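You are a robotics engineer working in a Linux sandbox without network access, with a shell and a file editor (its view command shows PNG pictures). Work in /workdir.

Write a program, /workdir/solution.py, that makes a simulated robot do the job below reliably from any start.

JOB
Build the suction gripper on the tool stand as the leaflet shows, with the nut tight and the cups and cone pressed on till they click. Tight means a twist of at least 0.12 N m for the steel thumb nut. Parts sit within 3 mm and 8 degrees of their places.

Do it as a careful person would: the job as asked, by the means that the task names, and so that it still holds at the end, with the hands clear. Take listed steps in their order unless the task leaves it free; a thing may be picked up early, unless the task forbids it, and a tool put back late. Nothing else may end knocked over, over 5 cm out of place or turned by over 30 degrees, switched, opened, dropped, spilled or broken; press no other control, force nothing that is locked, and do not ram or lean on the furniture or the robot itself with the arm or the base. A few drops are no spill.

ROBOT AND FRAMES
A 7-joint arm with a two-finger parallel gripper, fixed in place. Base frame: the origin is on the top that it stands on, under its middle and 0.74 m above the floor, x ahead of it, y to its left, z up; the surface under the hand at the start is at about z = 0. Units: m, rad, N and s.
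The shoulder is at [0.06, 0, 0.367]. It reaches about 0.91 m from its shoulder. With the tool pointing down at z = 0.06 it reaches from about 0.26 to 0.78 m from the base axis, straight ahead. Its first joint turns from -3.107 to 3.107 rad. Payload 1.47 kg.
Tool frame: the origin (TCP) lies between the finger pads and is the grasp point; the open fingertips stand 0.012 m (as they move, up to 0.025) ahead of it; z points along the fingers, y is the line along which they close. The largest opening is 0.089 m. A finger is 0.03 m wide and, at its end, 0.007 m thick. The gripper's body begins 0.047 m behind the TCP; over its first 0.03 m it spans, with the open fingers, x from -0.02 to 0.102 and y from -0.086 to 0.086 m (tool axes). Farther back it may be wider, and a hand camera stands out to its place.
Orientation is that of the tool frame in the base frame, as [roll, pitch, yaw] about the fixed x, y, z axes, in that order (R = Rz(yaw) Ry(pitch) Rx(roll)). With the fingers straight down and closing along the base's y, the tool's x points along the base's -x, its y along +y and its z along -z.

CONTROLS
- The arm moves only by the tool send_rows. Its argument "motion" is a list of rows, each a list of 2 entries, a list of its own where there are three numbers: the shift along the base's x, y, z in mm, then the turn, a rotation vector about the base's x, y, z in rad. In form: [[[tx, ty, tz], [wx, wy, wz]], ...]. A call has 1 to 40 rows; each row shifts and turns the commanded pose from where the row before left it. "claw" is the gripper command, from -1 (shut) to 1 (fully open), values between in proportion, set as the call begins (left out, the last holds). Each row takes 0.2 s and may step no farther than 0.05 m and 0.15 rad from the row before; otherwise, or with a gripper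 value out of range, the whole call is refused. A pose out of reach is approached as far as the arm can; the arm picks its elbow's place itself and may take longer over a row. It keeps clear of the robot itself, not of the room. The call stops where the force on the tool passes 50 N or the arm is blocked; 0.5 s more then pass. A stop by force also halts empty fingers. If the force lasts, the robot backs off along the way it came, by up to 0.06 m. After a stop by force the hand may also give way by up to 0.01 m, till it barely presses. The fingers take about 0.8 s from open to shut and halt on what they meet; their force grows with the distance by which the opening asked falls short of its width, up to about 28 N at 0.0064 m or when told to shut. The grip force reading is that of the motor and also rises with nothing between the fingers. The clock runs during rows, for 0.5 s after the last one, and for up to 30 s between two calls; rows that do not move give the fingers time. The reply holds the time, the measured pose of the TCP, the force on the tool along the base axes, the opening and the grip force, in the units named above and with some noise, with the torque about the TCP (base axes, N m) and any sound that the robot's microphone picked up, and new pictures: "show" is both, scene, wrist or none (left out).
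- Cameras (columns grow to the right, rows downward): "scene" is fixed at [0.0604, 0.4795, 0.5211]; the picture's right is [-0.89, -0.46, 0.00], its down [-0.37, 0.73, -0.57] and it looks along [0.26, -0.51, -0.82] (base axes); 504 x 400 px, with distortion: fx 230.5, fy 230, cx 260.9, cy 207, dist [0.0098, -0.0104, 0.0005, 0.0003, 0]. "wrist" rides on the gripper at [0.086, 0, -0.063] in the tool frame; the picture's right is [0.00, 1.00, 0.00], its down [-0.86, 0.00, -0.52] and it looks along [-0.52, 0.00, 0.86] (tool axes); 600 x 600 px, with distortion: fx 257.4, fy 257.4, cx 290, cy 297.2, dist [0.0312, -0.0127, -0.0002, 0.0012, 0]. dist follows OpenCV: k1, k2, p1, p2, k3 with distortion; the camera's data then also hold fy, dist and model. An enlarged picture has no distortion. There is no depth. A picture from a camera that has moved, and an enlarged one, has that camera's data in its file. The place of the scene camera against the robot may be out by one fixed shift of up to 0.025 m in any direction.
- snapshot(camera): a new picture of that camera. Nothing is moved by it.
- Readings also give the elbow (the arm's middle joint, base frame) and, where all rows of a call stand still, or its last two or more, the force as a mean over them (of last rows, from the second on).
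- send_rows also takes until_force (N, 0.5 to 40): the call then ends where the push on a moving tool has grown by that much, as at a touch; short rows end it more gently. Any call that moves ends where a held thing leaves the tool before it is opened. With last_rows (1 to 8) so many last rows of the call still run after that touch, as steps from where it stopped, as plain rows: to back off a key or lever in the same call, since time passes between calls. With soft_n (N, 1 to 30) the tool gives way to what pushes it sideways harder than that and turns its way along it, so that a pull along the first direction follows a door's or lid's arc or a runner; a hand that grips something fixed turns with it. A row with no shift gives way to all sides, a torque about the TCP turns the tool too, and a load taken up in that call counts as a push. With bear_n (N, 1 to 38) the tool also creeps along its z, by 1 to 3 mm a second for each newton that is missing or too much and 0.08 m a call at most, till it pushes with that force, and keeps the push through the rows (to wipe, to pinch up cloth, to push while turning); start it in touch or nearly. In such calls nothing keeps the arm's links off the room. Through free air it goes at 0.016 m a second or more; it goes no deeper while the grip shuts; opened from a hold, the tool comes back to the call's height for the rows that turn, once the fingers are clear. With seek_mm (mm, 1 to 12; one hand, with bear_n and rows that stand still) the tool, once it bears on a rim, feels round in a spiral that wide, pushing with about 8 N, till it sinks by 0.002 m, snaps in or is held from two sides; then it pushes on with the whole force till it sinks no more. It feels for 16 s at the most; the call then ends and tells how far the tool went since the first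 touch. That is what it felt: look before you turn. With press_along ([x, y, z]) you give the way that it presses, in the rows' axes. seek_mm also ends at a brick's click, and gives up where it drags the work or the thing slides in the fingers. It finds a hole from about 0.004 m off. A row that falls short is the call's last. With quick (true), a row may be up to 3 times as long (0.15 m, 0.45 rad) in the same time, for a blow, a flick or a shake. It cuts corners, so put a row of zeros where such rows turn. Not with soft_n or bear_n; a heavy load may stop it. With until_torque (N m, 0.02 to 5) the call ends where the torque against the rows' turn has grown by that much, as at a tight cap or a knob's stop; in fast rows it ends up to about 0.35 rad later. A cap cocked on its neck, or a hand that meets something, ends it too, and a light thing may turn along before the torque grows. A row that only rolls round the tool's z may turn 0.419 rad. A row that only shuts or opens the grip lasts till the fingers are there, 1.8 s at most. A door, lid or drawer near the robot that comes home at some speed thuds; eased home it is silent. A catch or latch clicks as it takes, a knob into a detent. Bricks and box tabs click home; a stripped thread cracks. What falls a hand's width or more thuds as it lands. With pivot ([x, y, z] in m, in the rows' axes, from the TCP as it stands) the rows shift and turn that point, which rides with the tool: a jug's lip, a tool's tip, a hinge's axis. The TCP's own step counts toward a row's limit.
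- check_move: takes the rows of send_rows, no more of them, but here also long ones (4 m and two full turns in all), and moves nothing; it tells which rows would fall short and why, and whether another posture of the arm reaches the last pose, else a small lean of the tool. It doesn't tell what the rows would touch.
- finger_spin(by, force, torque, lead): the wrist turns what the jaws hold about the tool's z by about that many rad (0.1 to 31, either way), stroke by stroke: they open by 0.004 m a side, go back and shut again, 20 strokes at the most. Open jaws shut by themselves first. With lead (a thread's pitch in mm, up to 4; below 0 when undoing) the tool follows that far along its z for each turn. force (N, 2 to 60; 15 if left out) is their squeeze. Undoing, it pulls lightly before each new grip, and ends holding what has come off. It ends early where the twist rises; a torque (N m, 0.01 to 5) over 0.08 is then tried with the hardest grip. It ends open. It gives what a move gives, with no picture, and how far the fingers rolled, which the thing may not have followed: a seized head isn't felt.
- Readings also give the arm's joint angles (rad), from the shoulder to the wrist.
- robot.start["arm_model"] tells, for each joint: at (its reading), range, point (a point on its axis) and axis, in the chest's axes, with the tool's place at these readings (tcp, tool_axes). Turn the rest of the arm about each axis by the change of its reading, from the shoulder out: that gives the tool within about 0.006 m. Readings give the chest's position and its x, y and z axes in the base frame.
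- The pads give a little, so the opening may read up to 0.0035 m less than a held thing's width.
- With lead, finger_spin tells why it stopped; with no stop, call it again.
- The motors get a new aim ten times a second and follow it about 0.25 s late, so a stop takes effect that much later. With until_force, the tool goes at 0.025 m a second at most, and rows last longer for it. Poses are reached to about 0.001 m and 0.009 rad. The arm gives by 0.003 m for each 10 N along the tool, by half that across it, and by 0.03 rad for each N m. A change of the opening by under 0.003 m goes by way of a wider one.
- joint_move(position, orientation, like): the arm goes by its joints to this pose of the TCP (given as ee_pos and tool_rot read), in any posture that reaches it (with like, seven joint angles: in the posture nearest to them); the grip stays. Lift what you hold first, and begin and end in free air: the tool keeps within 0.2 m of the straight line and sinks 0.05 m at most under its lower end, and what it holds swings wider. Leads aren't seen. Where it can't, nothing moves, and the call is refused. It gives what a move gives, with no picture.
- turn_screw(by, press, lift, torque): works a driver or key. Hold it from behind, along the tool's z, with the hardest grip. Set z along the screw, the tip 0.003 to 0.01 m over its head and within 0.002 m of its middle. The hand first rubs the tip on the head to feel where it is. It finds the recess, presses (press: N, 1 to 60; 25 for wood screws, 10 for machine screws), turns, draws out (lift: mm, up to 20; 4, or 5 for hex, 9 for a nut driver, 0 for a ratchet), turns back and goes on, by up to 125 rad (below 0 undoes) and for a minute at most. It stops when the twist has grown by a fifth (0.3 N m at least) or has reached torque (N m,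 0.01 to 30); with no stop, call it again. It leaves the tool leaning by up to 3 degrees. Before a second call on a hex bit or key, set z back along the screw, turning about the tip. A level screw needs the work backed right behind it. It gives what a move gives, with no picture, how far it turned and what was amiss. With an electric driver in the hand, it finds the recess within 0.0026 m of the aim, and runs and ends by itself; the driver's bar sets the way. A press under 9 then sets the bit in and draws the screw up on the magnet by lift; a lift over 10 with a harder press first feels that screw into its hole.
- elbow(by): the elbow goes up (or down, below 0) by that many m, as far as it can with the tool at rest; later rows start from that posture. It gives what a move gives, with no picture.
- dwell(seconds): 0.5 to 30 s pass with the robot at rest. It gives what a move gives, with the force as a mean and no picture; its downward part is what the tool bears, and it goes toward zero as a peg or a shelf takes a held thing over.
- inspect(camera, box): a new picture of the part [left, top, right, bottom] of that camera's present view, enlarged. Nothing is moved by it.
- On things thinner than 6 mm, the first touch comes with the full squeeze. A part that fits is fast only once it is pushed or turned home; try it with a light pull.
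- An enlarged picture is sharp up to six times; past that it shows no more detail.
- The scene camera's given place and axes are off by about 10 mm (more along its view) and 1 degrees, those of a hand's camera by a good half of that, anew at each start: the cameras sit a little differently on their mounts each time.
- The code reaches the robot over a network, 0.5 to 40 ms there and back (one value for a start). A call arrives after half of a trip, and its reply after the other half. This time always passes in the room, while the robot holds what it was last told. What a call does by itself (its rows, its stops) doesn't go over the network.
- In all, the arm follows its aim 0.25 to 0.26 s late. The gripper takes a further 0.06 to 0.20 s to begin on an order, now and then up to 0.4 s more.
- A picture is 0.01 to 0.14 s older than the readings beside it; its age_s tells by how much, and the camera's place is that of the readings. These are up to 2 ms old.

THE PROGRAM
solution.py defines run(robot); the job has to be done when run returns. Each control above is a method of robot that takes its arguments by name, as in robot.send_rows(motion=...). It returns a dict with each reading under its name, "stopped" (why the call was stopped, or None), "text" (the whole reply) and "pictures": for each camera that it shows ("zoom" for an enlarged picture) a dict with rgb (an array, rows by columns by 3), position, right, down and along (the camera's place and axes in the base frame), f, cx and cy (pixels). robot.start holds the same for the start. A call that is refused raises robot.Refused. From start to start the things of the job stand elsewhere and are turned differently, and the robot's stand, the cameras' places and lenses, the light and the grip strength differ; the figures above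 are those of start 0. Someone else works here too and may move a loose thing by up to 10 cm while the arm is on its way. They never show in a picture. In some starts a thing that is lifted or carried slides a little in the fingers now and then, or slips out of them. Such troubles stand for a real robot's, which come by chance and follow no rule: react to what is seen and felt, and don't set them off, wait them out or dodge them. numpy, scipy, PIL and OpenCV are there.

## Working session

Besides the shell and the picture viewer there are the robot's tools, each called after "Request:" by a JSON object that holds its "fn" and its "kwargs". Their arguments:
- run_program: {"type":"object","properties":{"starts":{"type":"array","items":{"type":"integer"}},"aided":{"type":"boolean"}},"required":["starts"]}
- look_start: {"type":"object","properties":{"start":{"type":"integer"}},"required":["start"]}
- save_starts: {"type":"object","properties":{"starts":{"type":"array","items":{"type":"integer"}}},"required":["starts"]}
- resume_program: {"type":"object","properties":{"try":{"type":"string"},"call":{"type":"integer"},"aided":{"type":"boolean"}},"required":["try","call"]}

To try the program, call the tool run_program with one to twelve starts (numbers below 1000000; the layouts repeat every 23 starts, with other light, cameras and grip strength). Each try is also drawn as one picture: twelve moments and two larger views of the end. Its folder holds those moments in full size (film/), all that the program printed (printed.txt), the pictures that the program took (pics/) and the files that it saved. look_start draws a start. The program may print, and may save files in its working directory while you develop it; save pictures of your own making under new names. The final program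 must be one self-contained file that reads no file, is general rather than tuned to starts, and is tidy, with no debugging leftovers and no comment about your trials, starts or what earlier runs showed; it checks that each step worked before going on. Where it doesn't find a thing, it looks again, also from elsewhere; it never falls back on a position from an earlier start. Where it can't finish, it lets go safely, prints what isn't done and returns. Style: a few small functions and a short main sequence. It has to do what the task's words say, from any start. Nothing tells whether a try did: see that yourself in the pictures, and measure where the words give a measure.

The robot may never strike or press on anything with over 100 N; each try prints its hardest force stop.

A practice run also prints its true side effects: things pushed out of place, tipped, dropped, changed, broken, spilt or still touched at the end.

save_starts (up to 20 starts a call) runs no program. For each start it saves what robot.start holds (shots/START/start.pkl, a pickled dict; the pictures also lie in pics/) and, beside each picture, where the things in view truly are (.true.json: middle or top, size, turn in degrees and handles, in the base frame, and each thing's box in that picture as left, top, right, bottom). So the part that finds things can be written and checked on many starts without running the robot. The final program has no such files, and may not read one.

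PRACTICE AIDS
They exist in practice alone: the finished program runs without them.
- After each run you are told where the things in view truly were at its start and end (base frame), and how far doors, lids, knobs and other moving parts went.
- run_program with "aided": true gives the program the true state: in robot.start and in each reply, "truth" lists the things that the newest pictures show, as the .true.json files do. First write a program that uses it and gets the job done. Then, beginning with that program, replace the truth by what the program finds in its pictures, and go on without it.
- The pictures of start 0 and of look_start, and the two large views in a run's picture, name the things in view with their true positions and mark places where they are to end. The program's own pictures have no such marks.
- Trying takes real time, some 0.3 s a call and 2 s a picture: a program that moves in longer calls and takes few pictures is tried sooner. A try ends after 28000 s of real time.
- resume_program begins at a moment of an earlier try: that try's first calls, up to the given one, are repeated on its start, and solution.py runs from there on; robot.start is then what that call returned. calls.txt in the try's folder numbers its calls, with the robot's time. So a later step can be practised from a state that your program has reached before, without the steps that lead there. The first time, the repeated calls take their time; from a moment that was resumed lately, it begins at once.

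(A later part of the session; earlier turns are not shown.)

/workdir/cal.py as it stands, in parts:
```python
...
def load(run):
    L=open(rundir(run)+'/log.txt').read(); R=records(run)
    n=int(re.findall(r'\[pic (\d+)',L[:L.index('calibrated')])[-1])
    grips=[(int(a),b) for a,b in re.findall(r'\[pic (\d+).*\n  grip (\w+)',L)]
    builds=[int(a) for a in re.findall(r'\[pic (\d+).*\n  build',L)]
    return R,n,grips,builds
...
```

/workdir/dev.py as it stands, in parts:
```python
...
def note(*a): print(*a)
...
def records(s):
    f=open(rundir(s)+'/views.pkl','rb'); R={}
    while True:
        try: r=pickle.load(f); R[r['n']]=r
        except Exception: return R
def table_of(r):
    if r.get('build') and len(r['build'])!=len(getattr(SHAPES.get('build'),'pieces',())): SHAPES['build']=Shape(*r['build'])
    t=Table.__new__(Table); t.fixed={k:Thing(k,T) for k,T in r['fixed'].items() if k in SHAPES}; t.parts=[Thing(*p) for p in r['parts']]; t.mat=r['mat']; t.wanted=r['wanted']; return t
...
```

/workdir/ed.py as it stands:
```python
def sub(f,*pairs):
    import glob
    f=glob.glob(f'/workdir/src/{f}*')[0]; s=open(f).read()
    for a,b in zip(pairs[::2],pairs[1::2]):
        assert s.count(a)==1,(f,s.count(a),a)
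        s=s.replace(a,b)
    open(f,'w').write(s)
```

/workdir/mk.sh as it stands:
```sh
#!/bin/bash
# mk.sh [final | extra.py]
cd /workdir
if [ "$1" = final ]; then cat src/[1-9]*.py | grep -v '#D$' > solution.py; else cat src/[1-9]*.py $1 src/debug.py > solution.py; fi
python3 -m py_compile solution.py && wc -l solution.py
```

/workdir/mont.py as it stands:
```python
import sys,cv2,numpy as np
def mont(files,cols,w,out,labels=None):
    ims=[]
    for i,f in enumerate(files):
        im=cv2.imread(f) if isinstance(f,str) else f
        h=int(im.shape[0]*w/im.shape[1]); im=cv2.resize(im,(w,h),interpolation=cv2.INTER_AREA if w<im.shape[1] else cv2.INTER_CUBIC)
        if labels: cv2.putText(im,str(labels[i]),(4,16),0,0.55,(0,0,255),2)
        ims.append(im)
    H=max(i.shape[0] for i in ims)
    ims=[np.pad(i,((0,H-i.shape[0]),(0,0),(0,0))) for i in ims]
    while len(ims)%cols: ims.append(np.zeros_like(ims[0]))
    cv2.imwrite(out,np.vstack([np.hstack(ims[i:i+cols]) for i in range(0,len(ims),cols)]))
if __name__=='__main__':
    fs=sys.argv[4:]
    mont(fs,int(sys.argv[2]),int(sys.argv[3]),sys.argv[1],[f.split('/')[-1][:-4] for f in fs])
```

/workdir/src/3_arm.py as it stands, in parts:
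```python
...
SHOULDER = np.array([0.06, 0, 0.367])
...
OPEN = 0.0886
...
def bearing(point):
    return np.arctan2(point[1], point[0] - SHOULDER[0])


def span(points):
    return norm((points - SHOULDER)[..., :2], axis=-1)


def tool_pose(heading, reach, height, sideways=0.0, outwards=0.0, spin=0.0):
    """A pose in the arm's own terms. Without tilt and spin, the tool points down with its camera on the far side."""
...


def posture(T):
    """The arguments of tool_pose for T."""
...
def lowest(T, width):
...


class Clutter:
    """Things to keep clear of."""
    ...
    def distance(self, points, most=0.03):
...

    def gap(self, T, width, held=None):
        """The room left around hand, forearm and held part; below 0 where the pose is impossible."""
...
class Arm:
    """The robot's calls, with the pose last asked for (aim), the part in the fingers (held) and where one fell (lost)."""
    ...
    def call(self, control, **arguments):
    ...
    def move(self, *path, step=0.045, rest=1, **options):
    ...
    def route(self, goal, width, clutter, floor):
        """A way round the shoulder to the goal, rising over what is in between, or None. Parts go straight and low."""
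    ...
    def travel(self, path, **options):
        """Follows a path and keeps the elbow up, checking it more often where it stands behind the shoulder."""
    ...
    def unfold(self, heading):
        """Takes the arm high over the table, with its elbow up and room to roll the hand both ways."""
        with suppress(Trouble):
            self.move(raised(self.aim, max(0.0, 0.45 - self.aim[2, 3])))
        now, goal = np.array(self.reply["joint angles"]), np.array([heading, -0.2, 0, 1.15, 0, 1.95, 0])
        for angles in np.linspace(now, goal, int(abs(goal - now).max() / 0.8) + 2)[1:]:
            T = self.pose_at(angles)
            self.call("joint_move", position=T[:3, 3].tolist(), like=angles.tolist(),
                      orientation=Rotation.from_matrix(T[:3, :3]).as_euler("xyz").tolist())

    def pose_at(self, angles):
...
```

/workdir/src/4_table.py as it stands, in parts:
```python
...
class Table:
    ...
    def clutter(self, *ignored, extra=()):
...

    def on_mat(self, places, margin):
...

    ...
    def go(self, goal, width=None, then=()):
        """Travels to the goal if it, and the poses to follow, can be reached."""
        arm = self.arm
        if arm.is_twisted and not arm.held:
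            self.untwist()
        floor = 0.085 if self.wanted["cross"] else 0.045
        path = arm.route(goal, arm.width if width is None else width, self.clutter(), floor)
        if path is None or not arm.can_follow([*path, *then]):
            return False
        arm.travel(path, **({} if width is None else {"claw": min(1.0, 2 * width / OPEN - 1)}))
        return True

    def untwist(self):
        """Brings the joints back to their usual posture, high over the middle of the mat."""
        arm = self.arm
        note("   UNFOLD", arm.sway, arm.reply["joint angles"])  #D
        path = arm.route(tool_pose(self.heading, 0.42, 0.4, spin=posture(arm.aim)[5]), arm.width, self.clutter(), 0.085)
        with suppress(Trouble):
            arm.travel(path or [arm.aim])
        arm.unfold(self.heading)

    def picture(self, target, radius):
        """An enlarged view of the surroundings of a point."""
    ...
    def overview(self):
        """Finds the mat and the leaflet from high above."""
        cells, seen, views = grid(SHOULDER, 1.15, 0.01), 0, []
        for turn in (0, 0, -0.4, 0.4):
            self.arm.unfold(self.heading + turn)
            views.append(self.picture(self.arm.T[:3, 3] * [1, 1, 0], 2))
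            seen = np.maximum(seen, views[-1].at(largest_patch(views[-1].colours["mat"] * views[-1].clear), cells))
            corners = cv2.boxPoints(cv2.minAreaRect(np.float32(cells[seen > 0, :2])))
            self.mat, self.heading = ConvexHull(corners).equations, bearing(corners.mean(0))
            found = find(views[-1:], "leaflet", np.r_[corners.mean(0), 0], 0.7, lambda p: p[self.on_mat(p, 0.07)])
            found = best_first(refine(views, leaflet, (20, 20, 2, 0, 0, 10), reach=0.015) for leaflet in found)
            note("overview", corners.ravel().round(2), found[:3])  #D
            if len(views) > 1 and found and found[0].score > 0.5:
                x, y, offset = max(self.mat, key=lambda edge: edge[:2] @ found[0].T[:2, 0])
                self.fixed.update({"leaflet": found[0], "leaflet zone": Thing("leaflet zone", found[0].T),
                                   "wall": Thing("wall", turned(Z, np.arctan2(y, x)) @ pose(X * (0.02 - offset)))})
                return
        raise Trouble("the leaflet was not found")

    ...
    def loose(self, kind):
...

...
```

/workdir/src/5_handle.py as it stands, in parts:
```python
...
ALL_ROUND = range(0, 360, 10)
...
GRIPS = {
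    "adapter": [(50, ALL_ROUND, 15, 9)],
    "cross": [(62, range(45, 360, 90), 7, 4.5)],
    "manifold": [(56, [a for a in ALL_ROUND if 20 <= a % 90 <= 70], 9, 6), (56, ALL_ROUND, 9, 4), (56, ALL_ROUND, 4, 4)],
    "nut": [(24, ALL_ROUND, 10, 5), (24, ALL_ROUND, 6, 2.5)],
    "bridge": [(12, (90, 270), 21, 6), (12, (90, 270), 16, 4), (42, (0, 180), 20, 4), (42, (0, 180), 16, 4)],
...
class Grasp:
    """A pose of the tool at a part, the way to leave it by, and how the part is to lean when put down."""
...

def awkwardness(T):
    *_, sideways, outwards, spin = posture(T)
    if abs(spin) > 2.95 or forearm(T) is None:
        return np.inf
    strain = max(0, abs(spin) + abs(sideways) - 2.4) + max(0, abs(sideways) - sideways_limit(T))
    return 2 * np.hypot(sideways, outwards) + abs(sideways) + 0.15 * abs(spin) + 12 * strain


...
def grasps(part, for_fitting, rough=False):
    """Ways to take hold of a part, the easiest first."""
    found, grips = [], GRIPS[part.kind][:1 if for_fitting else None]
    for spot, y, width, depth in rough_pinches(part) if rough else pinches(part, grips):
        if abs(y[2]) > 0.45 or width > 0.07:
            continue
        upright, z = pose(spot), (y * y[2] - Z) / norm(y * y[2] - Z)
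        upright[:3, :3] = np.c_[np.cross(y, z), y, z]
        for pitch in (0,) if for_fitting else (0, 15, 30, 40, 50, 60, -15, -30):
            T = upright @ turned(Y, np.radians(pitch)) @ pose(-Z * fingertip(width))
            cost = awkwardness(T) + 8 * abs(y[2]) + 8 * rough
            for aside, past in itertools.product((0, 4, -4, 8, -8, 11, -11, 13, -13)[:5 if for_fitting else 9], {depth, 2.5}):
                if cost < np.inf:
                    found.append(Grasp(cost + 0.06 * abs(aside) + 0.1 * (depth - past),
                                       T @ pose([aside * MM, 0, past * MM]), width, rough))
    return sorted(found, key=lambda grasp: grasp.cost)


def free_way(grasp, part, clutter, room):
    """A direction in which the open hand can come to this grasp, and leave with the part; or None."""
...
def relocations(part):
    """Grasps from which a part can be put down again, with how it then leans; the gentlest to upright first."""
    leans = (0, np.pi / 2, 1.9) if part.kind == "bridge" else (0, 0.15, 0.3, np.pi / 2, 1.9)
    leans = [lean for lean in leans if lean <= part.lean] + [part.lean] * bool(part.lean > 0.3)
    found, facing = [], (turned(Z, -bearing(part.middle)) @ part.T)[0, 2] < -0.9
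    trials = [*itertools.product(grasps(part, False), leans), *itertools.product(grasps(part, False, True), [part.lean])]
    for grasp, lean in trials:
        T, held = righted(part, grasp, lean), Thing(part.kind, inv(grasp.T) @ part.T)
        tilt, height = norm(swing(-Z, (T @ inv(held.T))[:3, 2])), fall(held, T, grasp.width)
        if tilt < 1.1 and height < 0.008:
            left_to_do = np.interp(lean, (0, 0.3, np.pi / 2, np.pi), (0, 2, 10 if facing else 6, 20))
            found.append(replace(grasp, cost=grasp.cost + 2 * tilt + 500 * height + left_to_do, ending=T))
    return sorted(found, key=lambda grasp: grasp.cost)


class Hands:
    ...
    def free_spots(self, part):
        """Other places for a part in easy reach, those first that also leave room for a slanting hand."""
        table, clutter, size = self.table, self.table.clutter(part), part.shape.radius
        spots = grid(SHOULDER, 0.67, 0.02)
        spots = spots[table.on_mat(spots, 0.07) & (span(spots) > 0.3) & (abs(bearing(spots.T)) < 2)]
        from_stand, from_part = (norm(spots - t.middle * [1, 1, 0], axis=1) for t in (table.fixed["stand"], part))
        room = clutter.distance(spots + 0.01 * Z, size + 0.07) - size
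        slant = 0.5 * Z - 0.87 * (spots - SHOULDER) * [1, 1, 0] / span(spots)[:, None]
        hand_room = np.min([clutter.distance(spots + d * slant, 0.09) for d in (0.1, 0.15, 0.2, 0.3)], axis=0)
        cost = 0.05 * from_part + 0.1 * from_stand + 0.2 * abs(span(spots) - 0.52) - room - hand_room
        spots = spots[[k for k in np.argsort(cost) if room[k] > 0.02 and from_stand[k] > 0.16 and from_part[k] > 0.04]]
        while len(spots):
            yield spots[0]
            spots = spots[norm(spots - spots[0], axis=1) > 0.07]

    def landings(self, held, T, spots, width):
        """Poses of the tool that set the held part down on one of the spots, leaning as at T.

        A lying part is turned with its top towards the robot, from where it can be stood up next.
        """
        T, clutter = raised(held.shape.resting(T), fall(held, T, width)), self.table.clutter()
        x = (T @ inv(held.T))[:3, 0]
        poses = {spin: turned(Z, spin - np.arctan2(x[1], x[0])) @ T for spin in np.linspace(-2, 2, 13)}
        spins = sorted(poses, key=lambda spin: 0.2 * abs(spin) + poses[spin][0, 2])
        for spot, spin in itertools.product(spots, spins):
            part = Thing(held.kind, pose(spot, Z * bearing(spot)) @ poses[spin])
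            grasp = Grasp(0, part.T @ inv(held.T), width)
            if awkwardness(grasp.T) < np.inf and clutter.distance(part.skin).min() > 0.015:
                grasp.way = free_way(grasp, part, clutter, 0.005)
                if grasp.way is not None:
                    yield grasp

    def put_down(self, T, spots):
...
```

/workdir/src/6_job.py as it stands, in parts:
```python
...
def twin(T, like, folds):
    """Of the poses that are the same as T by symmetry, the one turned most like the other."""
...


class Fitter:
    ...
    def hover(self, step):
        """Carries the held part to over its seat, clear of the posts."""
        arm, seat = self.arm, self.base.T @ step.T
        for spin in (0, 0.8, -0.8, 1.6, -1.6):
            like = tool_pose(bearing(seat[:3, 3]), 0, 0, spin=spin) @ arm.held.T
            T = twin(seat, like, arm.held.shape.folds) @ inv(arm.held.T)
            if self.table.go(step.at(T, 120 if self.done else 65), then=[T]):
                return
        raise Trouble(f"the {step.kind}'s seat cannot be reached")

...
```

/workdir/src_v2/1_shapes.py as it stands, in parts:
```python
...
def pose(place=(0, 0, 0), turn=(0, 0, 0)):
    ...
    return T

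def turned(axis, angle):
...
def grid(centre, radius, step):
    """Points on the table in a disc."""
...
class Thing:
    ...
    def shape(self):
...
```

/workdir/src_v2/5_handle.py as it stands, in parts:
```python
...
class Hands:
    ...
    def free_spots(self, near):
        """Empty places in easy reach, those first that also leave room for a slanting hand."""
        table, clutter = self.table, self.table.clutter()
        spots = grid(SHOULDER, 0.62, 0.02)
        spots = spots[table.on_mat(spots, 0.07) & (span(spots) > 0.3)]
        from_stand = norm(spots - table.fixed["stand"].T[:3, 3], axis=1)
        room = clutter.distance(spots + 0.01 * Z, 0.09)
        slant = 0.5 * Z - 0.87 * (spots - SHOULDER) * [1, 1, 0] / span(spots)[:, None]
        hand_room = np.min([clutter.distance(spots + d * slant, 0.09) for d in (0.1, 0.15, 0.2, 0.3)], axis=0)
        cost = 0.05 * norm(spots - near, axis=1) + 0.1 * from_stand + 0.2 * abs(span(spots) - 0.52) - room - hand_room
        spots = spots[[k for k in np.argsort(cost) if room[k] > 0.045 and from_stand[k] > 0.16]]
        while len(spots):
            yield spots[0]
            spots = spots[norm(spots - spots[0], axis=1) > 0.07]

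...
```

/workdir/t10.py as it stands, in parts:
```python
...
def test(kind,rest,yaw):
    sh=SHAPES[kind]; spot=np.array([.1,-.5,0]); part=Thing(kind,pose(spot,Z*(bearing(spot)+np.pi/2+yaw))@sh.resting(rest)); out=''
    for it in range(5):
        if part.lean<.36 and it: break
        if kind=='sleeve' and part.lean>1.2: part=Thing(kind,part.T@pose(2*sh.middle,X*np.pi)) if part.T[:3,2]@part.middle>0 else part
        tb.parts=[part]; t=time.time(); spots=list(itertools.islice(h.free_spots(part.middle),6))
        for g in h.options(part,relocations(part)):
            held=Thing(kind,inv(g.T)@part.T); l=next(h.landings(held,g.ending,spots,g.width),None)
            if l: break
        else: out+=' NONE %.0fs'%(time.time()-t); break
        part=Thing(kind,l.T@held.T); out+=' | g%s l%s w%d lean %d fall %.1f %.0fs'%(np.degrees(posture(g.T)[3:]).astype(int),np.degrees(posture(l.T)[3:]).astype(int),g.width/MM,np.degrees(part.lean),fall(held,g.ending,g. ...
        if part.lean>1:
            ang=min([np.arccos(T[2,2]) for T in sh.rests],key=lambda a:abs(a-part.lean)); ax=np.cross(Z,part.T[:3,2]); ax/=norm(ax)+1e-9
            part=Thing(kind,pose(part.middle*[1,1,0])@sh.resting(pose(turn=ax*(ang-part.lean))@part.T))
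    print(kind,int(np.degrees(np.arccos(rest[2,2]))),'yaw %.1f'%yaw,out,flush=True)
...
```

View /workdir/view/a.png

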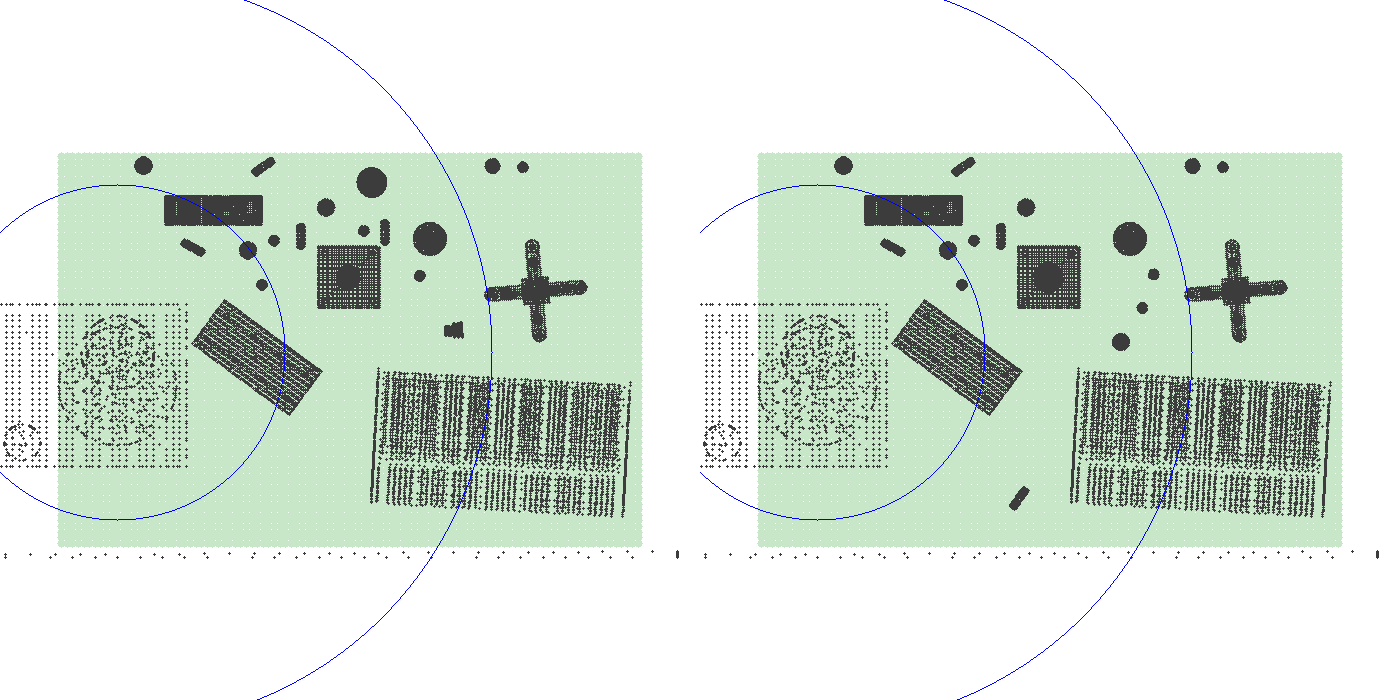

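```bash
cd /workdir && python3 - <<'E'
from ed import sub
sub('5','''        table, clutter, size = self.table, self.table.clutter(part), part.shape.radius
        spots = grid(SHOULDER, 0.67, 0.02)
        spots = spots[table.on_mat(spots, 0.07) & (span(spots) > 0.3) & (abs(bearing(spots.T)) < 2)]
''','''        table, clutter = self.table, self.table.clutter(part)
        spots = grid(SHOULDER, 0.66, 0.02)
        spots = spots[table.on_mat(spots, 0.07) & (span(spots) > 0.3)]
''',
'clutter.distance(spots + 0.01 * Z, size + 0.07) - size','clutter.distance(spots + 0.01 * Z, 0.09)',
'''        spots = spots[[k for k in np.argsort(cost) if room[k] > 0.02 and''','''        cost += 0.15 * (abs(bearing(spots.T)) - 1.8).clip(0)
        spots = spots[[k for k in np.argsort(cost) if room[k] > 0.045 and''',
'''    found, grips = [], GRIPS[part.kind][:1 if for_fitting else None]
''','''    found, grips, pitches = [], GRIPS[part.kind], (0, 15, 30, 40, 50, 60, -15, -30)
    if for_fitting:
        grips, pitches = grips[:1], pitches[:3 if part.kind == "cross" else 1]
''',
'for pitch in (0,) if for_fitting else (0, 15, 30, 40, 50, 60, -15, -30):','for pitch in pitches:',
'''        poses = {spin: turned(Z, spin - np.arctan2(x[1], x[0])) @ T for spin in np.linspace(-2, 2, 13)}
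        spins = sorted(poses, key=lambda spin: 0.2 * abs(spin) + poses[spin][0, 2])
        for spot, spin in itertools.product(spots, spins):
            part = Thing(held.kind, pose(spot, Z * bearing(spot)) @ poses[spin])
            grasp = Grasp(0, part.T @ inv(held.T), width)
            if awkwardness(grasp.T) < np.inf and clutter.distance(part.skin).min() > 0.015:
                grasp.way = free_way(grasp, part, clutter, 0.005)
                if grasp.way is not None:
                    yield grasp
''','''        poses = [turned(Z, spin - np.arctan2(x[1], x[0])) @ T for spin in np.linspace(-2, 2, 13)]
        for spot in spots:
            tools = [pose(spot, Z * bearing(spot)) @ T @ inv(held.T) for T in poses]
            for grasp in cheapest_first(Grasp(T[0, 2] + 0.3 * awkwardness(tool), tool, width) for T, tool in zip(poses, tools)):
                part = Thing(held.kind, grasp.T @ held.T)
                if grasp.cost < np.inf and clutter.distance(part.skin).min() > 0.015:
                    grasp.way = free_way(grasp, part, clutter, 0.005)
                    if grasp.way is not None:
                        yield grasp
''',
'''def awkwardness(T):''','''def cheapest_first(grasps):
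    return sorted(grasps, key=lambda grasp: grasp.cost)


def awkwardness(T):''',
'''width, rough))
    return sorted(found, key=lambda grasp: grasp.cost)''','''width, rough))
    return cheapest_first(found)''',
'''ending=T))
    return sorted(found, key=lambda grasp: grasp.cost)''','''ending=T))
    return cheapest_first(found)''')
sub('6','''        for spin in (0, 0.8, -0.8, 1.6, -1.6):
            like = tool_pose(bearing(seat[:3, 3]), 0, 0, spin=spin) @ arm.held.T
            T = twin(seat, like, arm.held.shape.folds) @ inv(arm.held.T)
''','''        likes = [tool_pose(bearing(seat[:3, 3]), 0, 0, spin=spin) @ arm.held.T for spin in (0, 0.8, -0.8, 1.6, -1.6)]
        for T in sorted((twin(seat, like, arm.held.shape.folds) @ inv(arm.held.T) for like in likes), key=awkwardness):
''')
sub('3','np.array([heading, -0.2, 0, 1.15, 0, 1.95, 0])','np.array([heading, 0, 0, 1.1, 0, 1.8, 0])')
sub('4','''            self.arm.unfold(self.heading + turn)
''','''            self.arm.move(tool_pose(self.heading + turn, 0.36, 0.6, outwards=0.25))
''','''        cells, seen, views = grid(SHOULDER, 1.15, 0.01), 0, []
''','''        cells, seen, views = grid(SHOULDER, 1.15, 0.01), 0, []
        self.arm.unfold(self.heading)
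''')
E
cat > t20.py <<'E'
from dev import *
class Rb: pass
rb=Rb(); rb.start=pickle.load(open(f'shots/0/start.pkl','rb')); a=Arm(rb)
for q,h in (([-0.78, 0.667, -2.321, 2.114, -2.166, -1.375, 1.824],-2.3),([1.122, 0.072, -1.778, 1.862, -2.869, -1.318, 2.187],-.7),([0.4,0.2,.3,1.6,2.8,-1.3,-3],.7),([.745,-.5,0,2.2,0,1.4,-2.4],.745)):
    now=np.array(q); goal=np.array([h,0,0,1.1,0,1.8,0])
    for ang in np.linspace(now,goal,int(abs(goal-now).max()/.8)+2): T=a.pose_at(ang); print(posture(T).round(2),round(lowest(T,OPEN),2))
    print()
for s in range(23):
    st=pickle.load(open(f'shots/{s}/start.pkl','rb')); print(s,st['joint angles'],st['ee_pos'])
E
python3 t20.py; sed -i 's/^plan(.021_start6.,43,.cross.); /R=records("021_start6"); tb=table_of(R[43]); p=tb.loose("cross")[0]; g=next(Hands(None,tb).options(p,grasps(p,True))); print(posture(g.T),g.cost)\nplan("021_start6",43,"cross"); /' t18.py; python3 t18.py
```

```text
[-2.32  0.36  0.45  0.17  0.5   0.33] 0.43
[-2.41  0.61  0.5  -0.07  1.12  0.53] 0.46
[-2.54  0.7   0.61 -0.54  1.26  0.11] 0.55
[-2.59  0.64  0.63 -0.5   0.73 -0.18] 0.6
[-2.3   0.46  0.66  0.    0.24  0.  ] 0.65

[-0.43  0.33  0.4   0.19  0.03  0.66] 0.38
[-0.37  0.59  0.56  0.19  1.14  0.61] 0.53
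[-0.64  0.65  0.78 -0.44  1.55  0.08] 0.7
[-0.87  0.6   0.75 -0.53  0.93 -0.24] 0.72
[-0.7   0.46  0.66  0.    0.24  0.  ] 0.65

[ 0.48  0.41  0.4  -0.25  0.12  0.16] 0.38
[ 0.42  0.63  0.6  -0.23  1.23  0.02] 0.56
[0.67 0.67 0.81 0.45 1.59 0.38] 0.73
[0.88 0.6  0.76 0.51 0.95 0.47] 0.74
[0.7  0.46 0.66 0.   0.24 0.  ] 0.65

[0.74 0.34 0.44 0.   0.04 2.4 ] 0.42
[0.74 0.39 0.53 0.   0.11 1.6 ] 0.51
[0.74 0.43 0.6  0.   0.17 0.8 ] 0.58
[0.74 0.46 0.66 0.   0.24 0.  ] 0.65

0 [0.745, -0.363, 0.003, 2.494, 0.002, 1.009, -2.395] [0.3181, 0.2398, 0.296]
1 [-1.049, 0.028, 0.007, 1.983, 0.0, 1.131, 2.1] [0.302, -0.4142, 0.3363]
2 [-1.408, -0.374, 0.093, 2.457, 0.038, 1.058, 1.801] [0.1521, -0.3425, 0.3113]
3 [1.494, 1.058, -1.934, 2.229, 0.955, 1.515, 2.327] [0.4625, -0.0207, 0.3056]
4 [-0.878, -0.473, 0.122, 2.426, 0.059, 1.189, 2.349] [0.3093, -0.2264, 0.3485]
5 [1.461, -0.789, -1.068, 2.351, -0.698, 1.316, -2.381] [0.4253, 0.0606, 0.3157]
6 [-0.833, -0.536, 0.094, 2.569, 0.054, 1.107, 2.365] [0.2934, -0.2083, 0.3146]
7 [-0.99, -0.248, 0.482, 2.204, 0.124, 1.161, 2.571] [0.425, -0.1837, 0.3497]
8 [-0.73, -0.209, 0.117, 2.187, 0.026, 1.162, 2.515] [0.3993, -0.234, 0.3527]
9 [-0.438, 0.077, -0.236, 2.072, 0.021, 0.995, 2.457] [0.4364, -0.2971, 0.2871]
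10 [-1.136, -0.323, 0.073, 2.379, 0.026, 1.084, 2.061] [0.2427, -0.3243, 0.323]
11 [0.888, -0.246, 0.103, 2.299, 0.028, 1.087, -2.166] [0.274, 0.3322, 0.3265]
12 [1.258, 0.042, 0.101, 2.145, -0.005, 0.955, -1.78] [0.1581, 0.4546, 0.2761]
13 [1.517, -0.518, -1.265, 2.349, -0.578, 1.044, -2.529] [0.4584, 0.0641, 0.2662]
14 [-0.862, -0.159, 0.412, 2.18, 0.072, 1.11, 2.656] [0.448, -0.1769, 0.3338]
15 [1.567, -0.66, -1.213, 2.234, -0.649, 1.248, -2.466] [0.4661, 0.061, 0.313]
16 [1.096, -0.225, 0.103, 2.189, 0.024, 1.176, -1.957] [0.2055, 0.3814, 0.3576]
17 [-1.527, 0.131, -0.068, 1.984, 0.01, 1.026, 1.541] [0.0488, -0.4992, 0.2929]
18 [-1.035, -0.26, 0.539, 2.238, 0.147, 1.133, 2.569] [0.4248, -0.1766, 0.3392]
19 [-1.583, -0.403, 0.101, 2.466, 0.045, 1.077, 1.63] [0.0942, -0.3466, 0.3156]
20 [1.157, -0.274, -0.829, 2.316, -0.236, 1.025, -2.67] [0.4488, 0.1126, 0.2986]
21 [-0.984, -0.419, 0.08, 2.346, 0.035, 1.213, 2.218] [0.2821, -0.2748, 0.3618]
22 [-1.656, 0.223, -0.077, 1.709, 0.019, 1.21, 1.403] [-0.0236, -0.5332, 0.346]
0.001203064979439629 [[-1.0, 0.0, 0.0], [0.0, 1.0, 0.0], [0.0, 0.0, -1.0]] [-0.0001  0.3597  0.7054  0.0001  0.2416  0.0001]
0.0019162705578939635 [[-1.0, 0.0003, -0.0001], [0.0003, 1.0, 0.0], [0.0001, 0.0, -1.0]] [ 0.0002  0.3597  0.7054 -0.      0.2415  0.    ]
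0.0004987731695680771 [[-1.0, 0.0, 0.0], [0.0, 1.0, 0.0], [0.0, 0.0, -1.0]] [-0.0002  0.3595  0.7055  0.      0.2416 -0.0001]
[-2.3156  0.3573  0.088   0.1682  0.493   0.3335]Traceback (most recent call last):
  File "/workdir/t18.py", line 13, in <module>
    R=records("021_start6"); tb=table_of(R[43]); p=tb.loose("cross")[0]; g=next(Hands(None,tb).options(p,grasps(p,True))); print(posture(g.T),g.cost)
                                                                           ~~~~^^^^^^^^^^^^^^^^^^^^^^^^^^^^^^^^^^^^^^^^^^
StopIteration
```

```bash
cd /workdir && python3 - <<'E'
from ed import sub
sub('3','''        now, goal = np.array(self.reply["joint angles"]), np.array([heading, 0, 0, 1.1, 0, 1.8, 0])
        for angles in np.linspace(now, goal, int(abs(goal - now).max() / 0.8) + 2)[1:]:
            T = self.pose_at(angles)
            self.call("joint_move", position=T[:3, 3].tolist(), like=angles.tolist(),
                      orientation=Rotation.from_matrix(T[:3, :3]).as_euler("xyz").tolist())
''','''        stops = np.array([self.reply["joint angles"]] * 2 + [[heading, 0, 0, 1.1, 0, 1.8, 0]])
        stops[1, 0] = np.clip(stops[0, 0] + heading - bearing(self.T[:3, 3]), -3, 3)
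        for start, end in zip(stops, stops[1:]):
            for angles in np.linspace(start, end, int(abs(end - start).max() / 0.8 + 1.9))[1:]:
                T = self.pose_at(angles)
                self.call("joint_move", position=T[:3, 3].tolist(), like=angles.tolist(),
                          orientation=Rotation.from_matrix(T[:3, :3]).as_euler("xyz").tolist())
                note("   joint", angles, self.reply["joint angles"])  #D
''')
sub('4','''            self.untwist()
''','''            note("   UNFOLD", arm.sway, arm.reply["joint angles"])  #D
            arm.unfold(self.heading)
''','''    def untwist(self):
        """Brings the joints back to their usual posture, high over the middle of the mat."""
        arm = self.arm
        note("   UNFOLD", arm.sway, arm.reply["joint angles"])  #D
        path = arm.route(tool_pose(self.heading, 0.42, 0.4, spin=posture(arm.aim)[5]), arm.width, self.clutter(), 0.085)
        with suppress(Trouble):
            arm.travel(path or [arm.aim])
        arm.unfold(self.heading)

''','')
from dev import *
R=records("021_start6"); tb=table_of(R[43]); p=tb.loose("cross")[0]; cl=tb.clutter(p); print(p)
for g in grasps(p,True)[::5]: print(posture(g.T),g.cost,lowest(g.T,g.width),cl.gap(g.T,g.opening),Clutter([p]).gap(g.T,g.opening))
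E
```

```text
cross(170.3 -746.8 25.0 y4.6 l0.0 s0.00)
[-1.4312  0.7489  0.021   0.3474  0.3918  0.7254] 1.504475331935605 -0.0046471143169621275 0.03 0.0
[-1.4151  0.749   0.0227 -0.3973  0.341  -0.8616] 1.7743879942232066 -0.0029150635094288106 0.03 0.0
[-1.4251  0.7541  0.025   0.345   0.3939  0.7193] 1.984475331935605 -0.0006471143169621274 0.03 0.0034060039892117146
[-1.409   0.7452  0.017  -0.3994  0.3386 -0.8676] 2.0543879942232066 -0.008647114316997686 0.03 0.0
```

```bash
cd /workdir && python3 - <<'E'
from ed import sub
sub('5','''    found, grips, pitches = [], GRIPS[part.kind], (0, 15, 30, 40, 50, 60, -15, -30)
    if for_fitting:
        grips, pitches = grips[:1], pitches[:3 if part.kind == "cross" else 1]
''','''    found, grips = [], GRIPS[part.kind]
    pitches, asides = (0, 15, 22, 30, 40, 50, 60, -15, -30), (0, 4, -4, 8, -8, 11, -11, 13, -13)
    if for_fitting and part.kind != "cross":
        grips, pitches, asides = grips[:1], pitches[:1], asides[:5]
''','itertools.product((0, 4, -4, 8, -8, 11, -11, 13, -13)[:5 if for_fitting else 9], {depth, 2.5})','itertools.product(asides, {depth, 2.5})',
'"""Ways to take hold of a part, the easiest first."""','"""Ways to take hold of a part, the easiest first. Only the cross is also fitted with a slanting hand."""',
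'"""Ends with an upright part of that kind held from straight above."""','"""Ends with an upright part of that kind held ready for fitting."""')
E
python3 t18.py | tail -n +5; (python3 t17.py 0 30 > /tmp/a0 & python3 t10.py bridge sleeve cup cone nut > /tmp/a1; wait); cat /tmp/a0; cut -c1-220 /tmp/a1
```

```text
[-1.4236  0.7554  0.0268  0.2525  0.2892  0.7178] 1.8113762142119532
cross(170.3 -746.8 25.0 y4.6 l0.0 s0.00) [[0.34, -0.48], [0.34, -0.56], [-0.02, -0.4], [0.1, -0.64], [-0.1, -0.38], [-0.14, -0.32]]
 g [-1.43  0.76  0.03 -0.39  0.35  2.29] False 0.062 7.1 l [-2.12  0.38  0.03  0.47  0.22 -2.01] cross(-140.0 -320.0 25.4 y78.4 l0.0 s0.00) 3
bridge(390.9 47.2 12.5 y-100.1 l77.4 s0.00) [[0.44, 0.14], [0.58, -0.4], [0.5, -0.14], [0.52, -0.34], [0.4, -0.18], [0.5, 0.08]]
 g [ 0.17  0.34  0.03 -0.67 -0.56 -2.27] True 0.036 28.9 l [ 0.39  0.41  0.03 -0.87 -0.11 -1.7 ] bridge(440.0 140.0 12.4 y-55.4 l77.4 s0.00) 4
bridge(146.2 130.1 13.3 y63.5 l0.0 s0.00) [[0.58, 0.08], [0.66, 0.1], [0.36, 0.38], [0.5, 0.08], [0.42, 0.34], [0.7, 0.16]]
 g [ 0.89  0.16  0.03  0.68 -0.15  1.79] False 0.042 6.7 l [ 0.15  0.51  0.03 -0.    0.7  -0.  ] bridge(580.0 80.0 13.7 y-81.3 l0.0 s0.00) 1
bridge(1.0 451.7 13.1 y120.7 l0.0 s0.00) [[0.58, 0.08], [0.66, 0.1], [0.36, 0.38], [0.42, 0.34], [0.5, 0.08], [0.7, 0.16]]
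 g [1.7  0.46 0.04 0.   0.   0.41] False 0.012 0.3 l [ 0.15  0.53  0.04  0.    0.   -0.  ] bridge(580.0 80.0 13.6 y8.7 l0.0 s0.00) 1
bridge(-103.8 360.0 13.1 y126.7 l0.0 s0.00) [[0.58, 0.08], [0.66, 0.1], [0.36, 0.38], [0.42, 0.34], [0.5, 0.08], [0.7, 0.16]]
 g [ 1.99  0.4   0.04  0.26 -0.06 -1.34] False 0.042 1.7 l [ 0.15  0.53  0.04 -0.   -0.26  0.  ] bridge(580.0 80.0 13.6 y98.7 l0.0 s0.00) 1
bridge(56.5 445.7 13.1 y12.8 l0.0 s0.00) [[0.58, 0.08], [0.66, 0.1], [0.36, 0.38], [0.42, 0.34], [0.5, 0.08], [0.7, 0.16]]
 g [ 1.58  0.45  0.04  0.    0.   -1.36] False 0.012 0.4 l [ 0.15  0.53  0.04  0.    0.   -0.  ] bridge(580.0 80.0 13.6 y8.7 l0.0 s0.00) 1
sleeve(144.5 320.9 12.9 y2.7 l0.0 s0.00) [[0.58, 0.08], [0.66, 0.1], [0.36, 0.38], [0.42, 0.34], [0.5, 0.08], [0.7, 0.16]]
 g [ 1.31  0.33  0.04  0.    0.   -0.04] False 0.016 0.2 l [0.15 0.53 0.04 0.   0.   0.  ] sleeve(580.0 80.0 13.5 y-61.3 l0.0 s0.00) 2
sleeve(202.9 325.2 12.9 y11.6 l0.0 s0.00) [[0.58, 0.08], [0.66, 0.1], [0.36, 0.38], [0.42, 0.34], [0.5, 0.08], [0.7, 0.16]]
 g [1.16 0.36 0.04 0.   0.   0.09] False 0.016 0.2 l [0.15 0.53 0.04 0.   0.   0.  ] sleeve(580.0 80.0 13.5 y-51.3 l0.0 s0.00) 2
sleeve(-119.4 300.2 12.9 y-4.9 l0.0 s0.00) [[0.58, 0.08], [0.66, 0.1], [0.36, 0.38], [0.42, 0.34], [0.5, 0.08], [0.7, 0.16]]
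 g [ 2.09  0.35  0.04  0.37 -0.1   1.84] False 0.016 2.4 l [ 0.15  0.52  0.04 -0.    0.38 -0.  ] sleeve(580.0 80.0 13.5 y138.7 l0.0 s0.00) 4
sleeve(-173.5 230.4 12.8 y13.3 l0.0 s0.00) [[0.58, 0.08], [0.66, 0.1], [0.36, 0.38], [0.42, 0.34], [0.5, 0.08], [0.7, 0.16]]
 g [ 2.4   0.33  0.03 -0.68 -0.17 -1.82] False 0.016 5.2 l [ 0.15  0.52  0.03 -0.    0.7  -0.  ] sleeve(580.0 80.0 13.5 y-11.3 l0.0 s0.00) 4
nut 90 [-42.  -3.  10.] r43 az -110 None 9
cup 0 [-51.   9.  10.] r53 az -124 None 18
cone 0 [ 14. -53.  10.] r56 az -10 None 13
sleeve 90 [-67.   6.   0.] r68 az -119 None 7
cone 90 [66. -4.  0.] r66 az 62 None 4
25 30Traceback (most recent call last):
  File "/workdir/t10.py", line 2, in <module>
    R=records(7); r=R[164]; tb=table_of(r); h=Hands(None,tb)
                    ~^^^^^
KeyError: 164
```

```bash
cd /workdir && python3 - <<'E'
from ed import sub
sub('5','''    """The same across the middle of the part in any direction, leaving it to turn between the pads."""
    for turn in np.radians(ALL_ROUND):
        y = turned(Z, turn)[:3, 0]
        across = (part.skin - part.middle) @ y
        yield part.middle + y * (across.min() + across.max()) / 2, y, round(np.ptp(across), 3), 5
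''','''    """The same across the middle or an end of the part in any direction, leaving it to turn between the pads."""
    skin = part.skin - part.middle
    for turn in np.radians(range(0, 360, 15)):
        y, x, _ = turned(Z, turn)[:3, :3].T
        for along in (0, (skin @ x).min() + 0.008, (skin @ x).max() - 0.008):
            across = skin[abs(skin @ x - along) < 0.008] @ y
            yield part.middle + x * along + y * (across.min() + across.max()) / 2, y, round(np.ptp(across), 3), 0
''',
'''        grips, pitches, asides = grips[:1], pitches[:1], asides[:5]
''','''        grips, pitches, asides = grips[:1], pitches[:1], asides[:5]
    if rough:
        asides = (0, 11, -11)
''','0.1 * (depth - past)','0.2 * (max(depth, 2.5) - past) ** 0.5')
E
sed -i 's/R=records(7); r=R\[164\]/R=records("018_start7"); r=R[164]/' t10.py
python3 t18.py | sed -n 8,9p; (python3 t17.py 0 30 > /tmp/a0 & python3 t10.py bridge sleeve cup cone nut > /tmp/a1; wait); cat /tmp/a0; cut -c1-220 /tmp/a1
```

```text
bridge(390.9 47.2 12.5 y-100.1 l77.4 s0.00) [[0.44, 0.14], [0.58, -0.4], [0.5, -0.14], [0.52, -0.34], [0.4, -0.18], [0.5, 0.08]]
 g [ 0.22  0.34  0.03 -0.51 -0.11  1.35] True 0.028 19.9 l [ 0.42  0.41  0.03 -0.5  -0.15  1.27] bridge(440.0 140.0 11.2 y-93.5 l77.4 s0.00) 1
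nut 90 [-42.  -3.  10.] r43 az -110 None 7
cup 0 [-51.   9.  10.] r53 az -124 None 15
cone 0 [ 14. -53.  10.] r56 az -10 None 10
27 30Traceback (most recent call last):
  File "/workdir/t10.py", line 21, in <module>
    for yaw in (0,1.4,3)[:3 if abs(rest[2,2])<.9 or kind=='bridge' else 1]: test(kind,rest,yaw)
                                                                            ~~~~^^^^^^^^^^^^^^^
  File "/workdir/t10.py", line 9, in test
    tb.parts=[part]; t=time.time(); spots=list(itertools.islice(h.free_spots(part.middle),6))
                                          ~~~~^^^^^^^^^^^^^^^^^^^^^^^^^^^^^^^^^^^^^^^^^^^^^^^
  File "/workdir/src/5_handle.py", line 182, in free_spots
    table, clutter = self.table, self.table.clutter(part)
                                 ~~~~~~~~~~~~~~~~~~^^^^^^
  File "/workdir/src/4_table.py", line 19, in clutter
    return Clutter([t for t in [*self.fixed.values(), *self.parts, *extra] if t not in ignored])
                                                                              ^^^^^^^^^^^^^^^^
ValueError: The truth value of an array with more than one element is ambiguous. Use a.any() or a.all()
```

```bash
cd /workdir && python3 - <<'E'
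from ed import sub
sub('5',' + 0.2 * (max(depth, 2.5) - past) ** 0.5',' - 0.1 * past')
E
sed -i 's/free_spots(part.middle)/free_spots(part)/; s/ w%d lean/ w%s lean/; s/g.width\/MM,np/str(int(g.width\/MM))+"R"*g.rough,np/' t10.py;  (python3 t10.py bridge sleeve manifold adapter > /tmp/a0 & python3 t10.py cup cone nut > /tmp/a1; wait); cut -c1-250 /tmp/a0 /tmp/a1
```

```text
bridge 90 yaw 0.0  | g[0 0 0] l[   0    0 -114] w42 lean 90 fall 0.4 1s | g[ 0  0 65] l[0 0 0] w42 lean 90 fall 0.4 1s | g[ 0 59  0] l[  0 -29   0] w42 lean 0 fall 0.4 1s
bridge 90 yaw 1.4  | g[ 0  0 79] l[   0    0 -114] w42 lean 90 fall 0.4 1s | g[ 0  0 65] l[0 0 0] w42 lean 90 fall 0.4 1s | g[ 0 59  0] l[  0 -29   0] w42 lean 0 fall 0.4 1s
bridge 90 yaw 3.0  | g[ 0  0 -8] l[0 0 0] w42 lean 90 fall 0.4 1s | g[ 0 59  0] l[  0 -29   0] w42 lean 0 fall 0.4 1s
bridge 180 yaw 0.0  | g[-29   0  89] l[-59  -7 -97] w12 lean 90 fall 0.4 1s | g[ 0  0 85] l[0 0 0] w12 lean 90 fall 0.4 1s | g[ 0 59  0] l[-25 -16  56] w12 lean 0 fall 0.4 1s
bridge 180 yaw 1.4  | g[  5 -29  -9] l[ -53  -26 -116] w12 lean 90 fall 0.4 1s | g[ 0  0 66] l[0 0 0] w12 lean 90 fall 0.4 1s | g[ 0 59  0] l[-25 -16  56] w12 lean 0 fall 0.4 1s
bridge 180 yaw 3.0  | g[-29  -4  81] l[-59  -7 -97] w12 lean 90 fall 0.4 1s | g[ 0  0 85] l[0 0 0] w12 lean 90 fall 0.4 1s | g[ 0 59  0] l[-25 -16  56] w12 lean 0 fall 0.4 1s
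bridge 90 yaw 0.0  | g[-29  -1  88] l[-59  -7 -97] w12 lean 0 fall 0.4 1s
bridge 90 yaw 1.4  | g[ 0  0 -9] l[  0   0 -19] w12 lean 90 fall 0.4 1s | g[  0   0 -19] l[ 0  0 38] w12 lean 90 fall 0.4 1s | g[ 0  0 38] l[0 0 0] w12 lean 90 fall 0.4 1s | g[ 0 59  0] l[-25 -16  56] w12 lean 0 fall 0.4 1s
bridge 90 yaw 3.0  | g[ 0  0 82] l[0 0 0] w12 lean 90 fall 0.4 1s | g[ 0 59  0] l[-25 -16  56] w12 lean 0 fall 0.4 1s
sleeve 90 yaw 0.0  | g[ 0 59  0] l[  0 -29   0] w16 lean 0 fall 0.4 1s
sleeve 90 yaw 1.4  | g[ 0  0 80] l[0 0 0] w16 lean 90 fall 0.4 2s | g[ 0 59  0] l[-24 -16  55] w16 lean 0 fall 0.4 1s
sleeve 90 yaw 3.0  | g[  2  40 -11] l[ 12 -31  -2] w16 lean 19 fall 0.6 1s
manifold 90 yaw 0.0  | g[  0 -29   0] l[-59  -6 -96] w56 lean 0 fall 0.4 2s
manifold 90 yaw 1.4  | g[-29  -6  77] l[-59  -6 -96] w56 lean 0 fall 0.4 3s
manifold 90 yaw 3.0  | g[  2  40 -11] l[-32  -9  91] w56 lean 19 fall 0.4 2s
manifold 180 yaw 0.0  | g[  0 -29   0] l[ 0 59  0] w56 lean 90 fall 0.4 9s | g[  0 -14   0] l[ 0 57  0] w56 lean 17 fall 0.4 2s
adapter 90 yaw 0.0  | g[  0 -29   0] l[-59  -6 -96] w50 lean 0 fall 0.4 1s
adapter 90 yaw 1.4  | g[-29  -4  80] l[-59  -6 -96] w50 lean 0 fall 0.4 2s
adapter 90 yaw 3.0  | g[-4 29 -8] l[-41 -10  75] w50 lean 17 fall 0.4 1s
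adapter 113 yaw 0.0  | g[  0 -14   0] l[  7  -3 116] w50 lean 90 fall 0.4 1s | g[-13   6 115] l[ 0 57  0] w50 lean 17 fall 0.4 1s
adapter 113 yaw 1.4  | g[ 0  0 82] l[ -20  -10 -116] w50 lean 90 fall 0.4 2s | g[  13    6 -115] l[ 0 57  0] w50 lean 17 fall 0.4 1s
adapter 113 yaw 3.0  | g[ 1 60 -9] l[-35  -9  90] w50 lean 19 fall 0.7 1s
cup 81 yaw 0.0  | g[  0 -29   0] l[ 0 50  0] w27 lean 0 fall 0.4 1s
cup 81 yaw 1.4  | g[-29  -6  78] l[ 0 50  0] w27 lean 0 fall 0.4 2s
cup 81 yaw 3.0  | g[-3 21 -8] l[-38  16 113] w26 lean 17 fall 0.4 1s
cup 180 yaw 0.0  | g[  0 -29   0] l[-59  -7 -97] w26 lean 90 fall 2.7 6s | g[ 29   1 -93] l[ 0 51  0] w27 lean 0 fall 0.4 2s
cone 90 yaw 0.0  | g[0 0 0] l[   0    0 -114] w16 lean 90 fall 0.4 1s | g[ 0  0 65] l[0 0 0] w16 lean 90 fall 0.4 1s | g[ 0 59  0] l[  0 -21   0] w16 lean 8 fall 1.4 1s
cone 90 yaw 1.4  | g[ 0  0 80] l[   0    0 -114] w16 lean 90 fall 0.4 2s | g[ 0  0 65] l[0 0 0] w16 lean 90 fall 0.4 1s | g[ 0 59  0] l[  0 -21   0] w16 lean 8 fall 1.4 1s
cone 90 yaw 3.0  | g[  0  50 -12] l[ 10 -22  -1] w16 lean 19 fall 4.2 1s
cone 117 yaw 0.0  | g[  0 -14   0] l[ 10  -5 115] w16 lean 90 fall 0.4 1s | g[  0   0 -65] l[0 0 0] w16 lean 90 fall 0.4 1s | g[ 0 59  0] l[  0 -21   0] w16 lean 8 fall 1.4 1s
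cone 117 yaw 1.4  | g[-14  -2  79] l[ -10   -5 -115] w16 lean 90 fall 0.4 2s | g[ 0  0 65] l[0 0 0] w16 lean 90 fall 0.4 1s | g[ 0 59  0] l[  0 -21   0] w16 lean 8 fall 1.4 1s
cone 117 yaw 3.0  | g[-2 14 -8] l[  0 -11   0] w16 lean 90 fall 0.4 2s | g[ 0 59  0] l[  0 -21   0] w16 lean 8 fall 1.4 1s
nut 90 yaw 0.0  | g[  0 -14   0] l[ 0 57  0] w24 lean 17 fall 0.4 1s
nut 90 yaw 1.4  | g[-14  -3  78] l[ 0 57  0] w24 lean 17 fall 0.4 2s
nut 90 yaw 3.0  | g[  0  50 -12] l[ 10 -22  -1] w24 lean 19 fall 5.7 1s
nut 180 yaw 0.0  | g[ 0 59  0] l[  0 -11   0] w24 lean 108 fall 0.4 5s | g[ 0 59  0] l[  0 -12   0] w24 lean 17 fall 0.4 1s
```

```bash
cd /workdir && ./mk.sh && python3 -m pyflakes solution.py 2>&1 | head
```

```text
1598 solution.py
python3.13: No module named pyflakes
```

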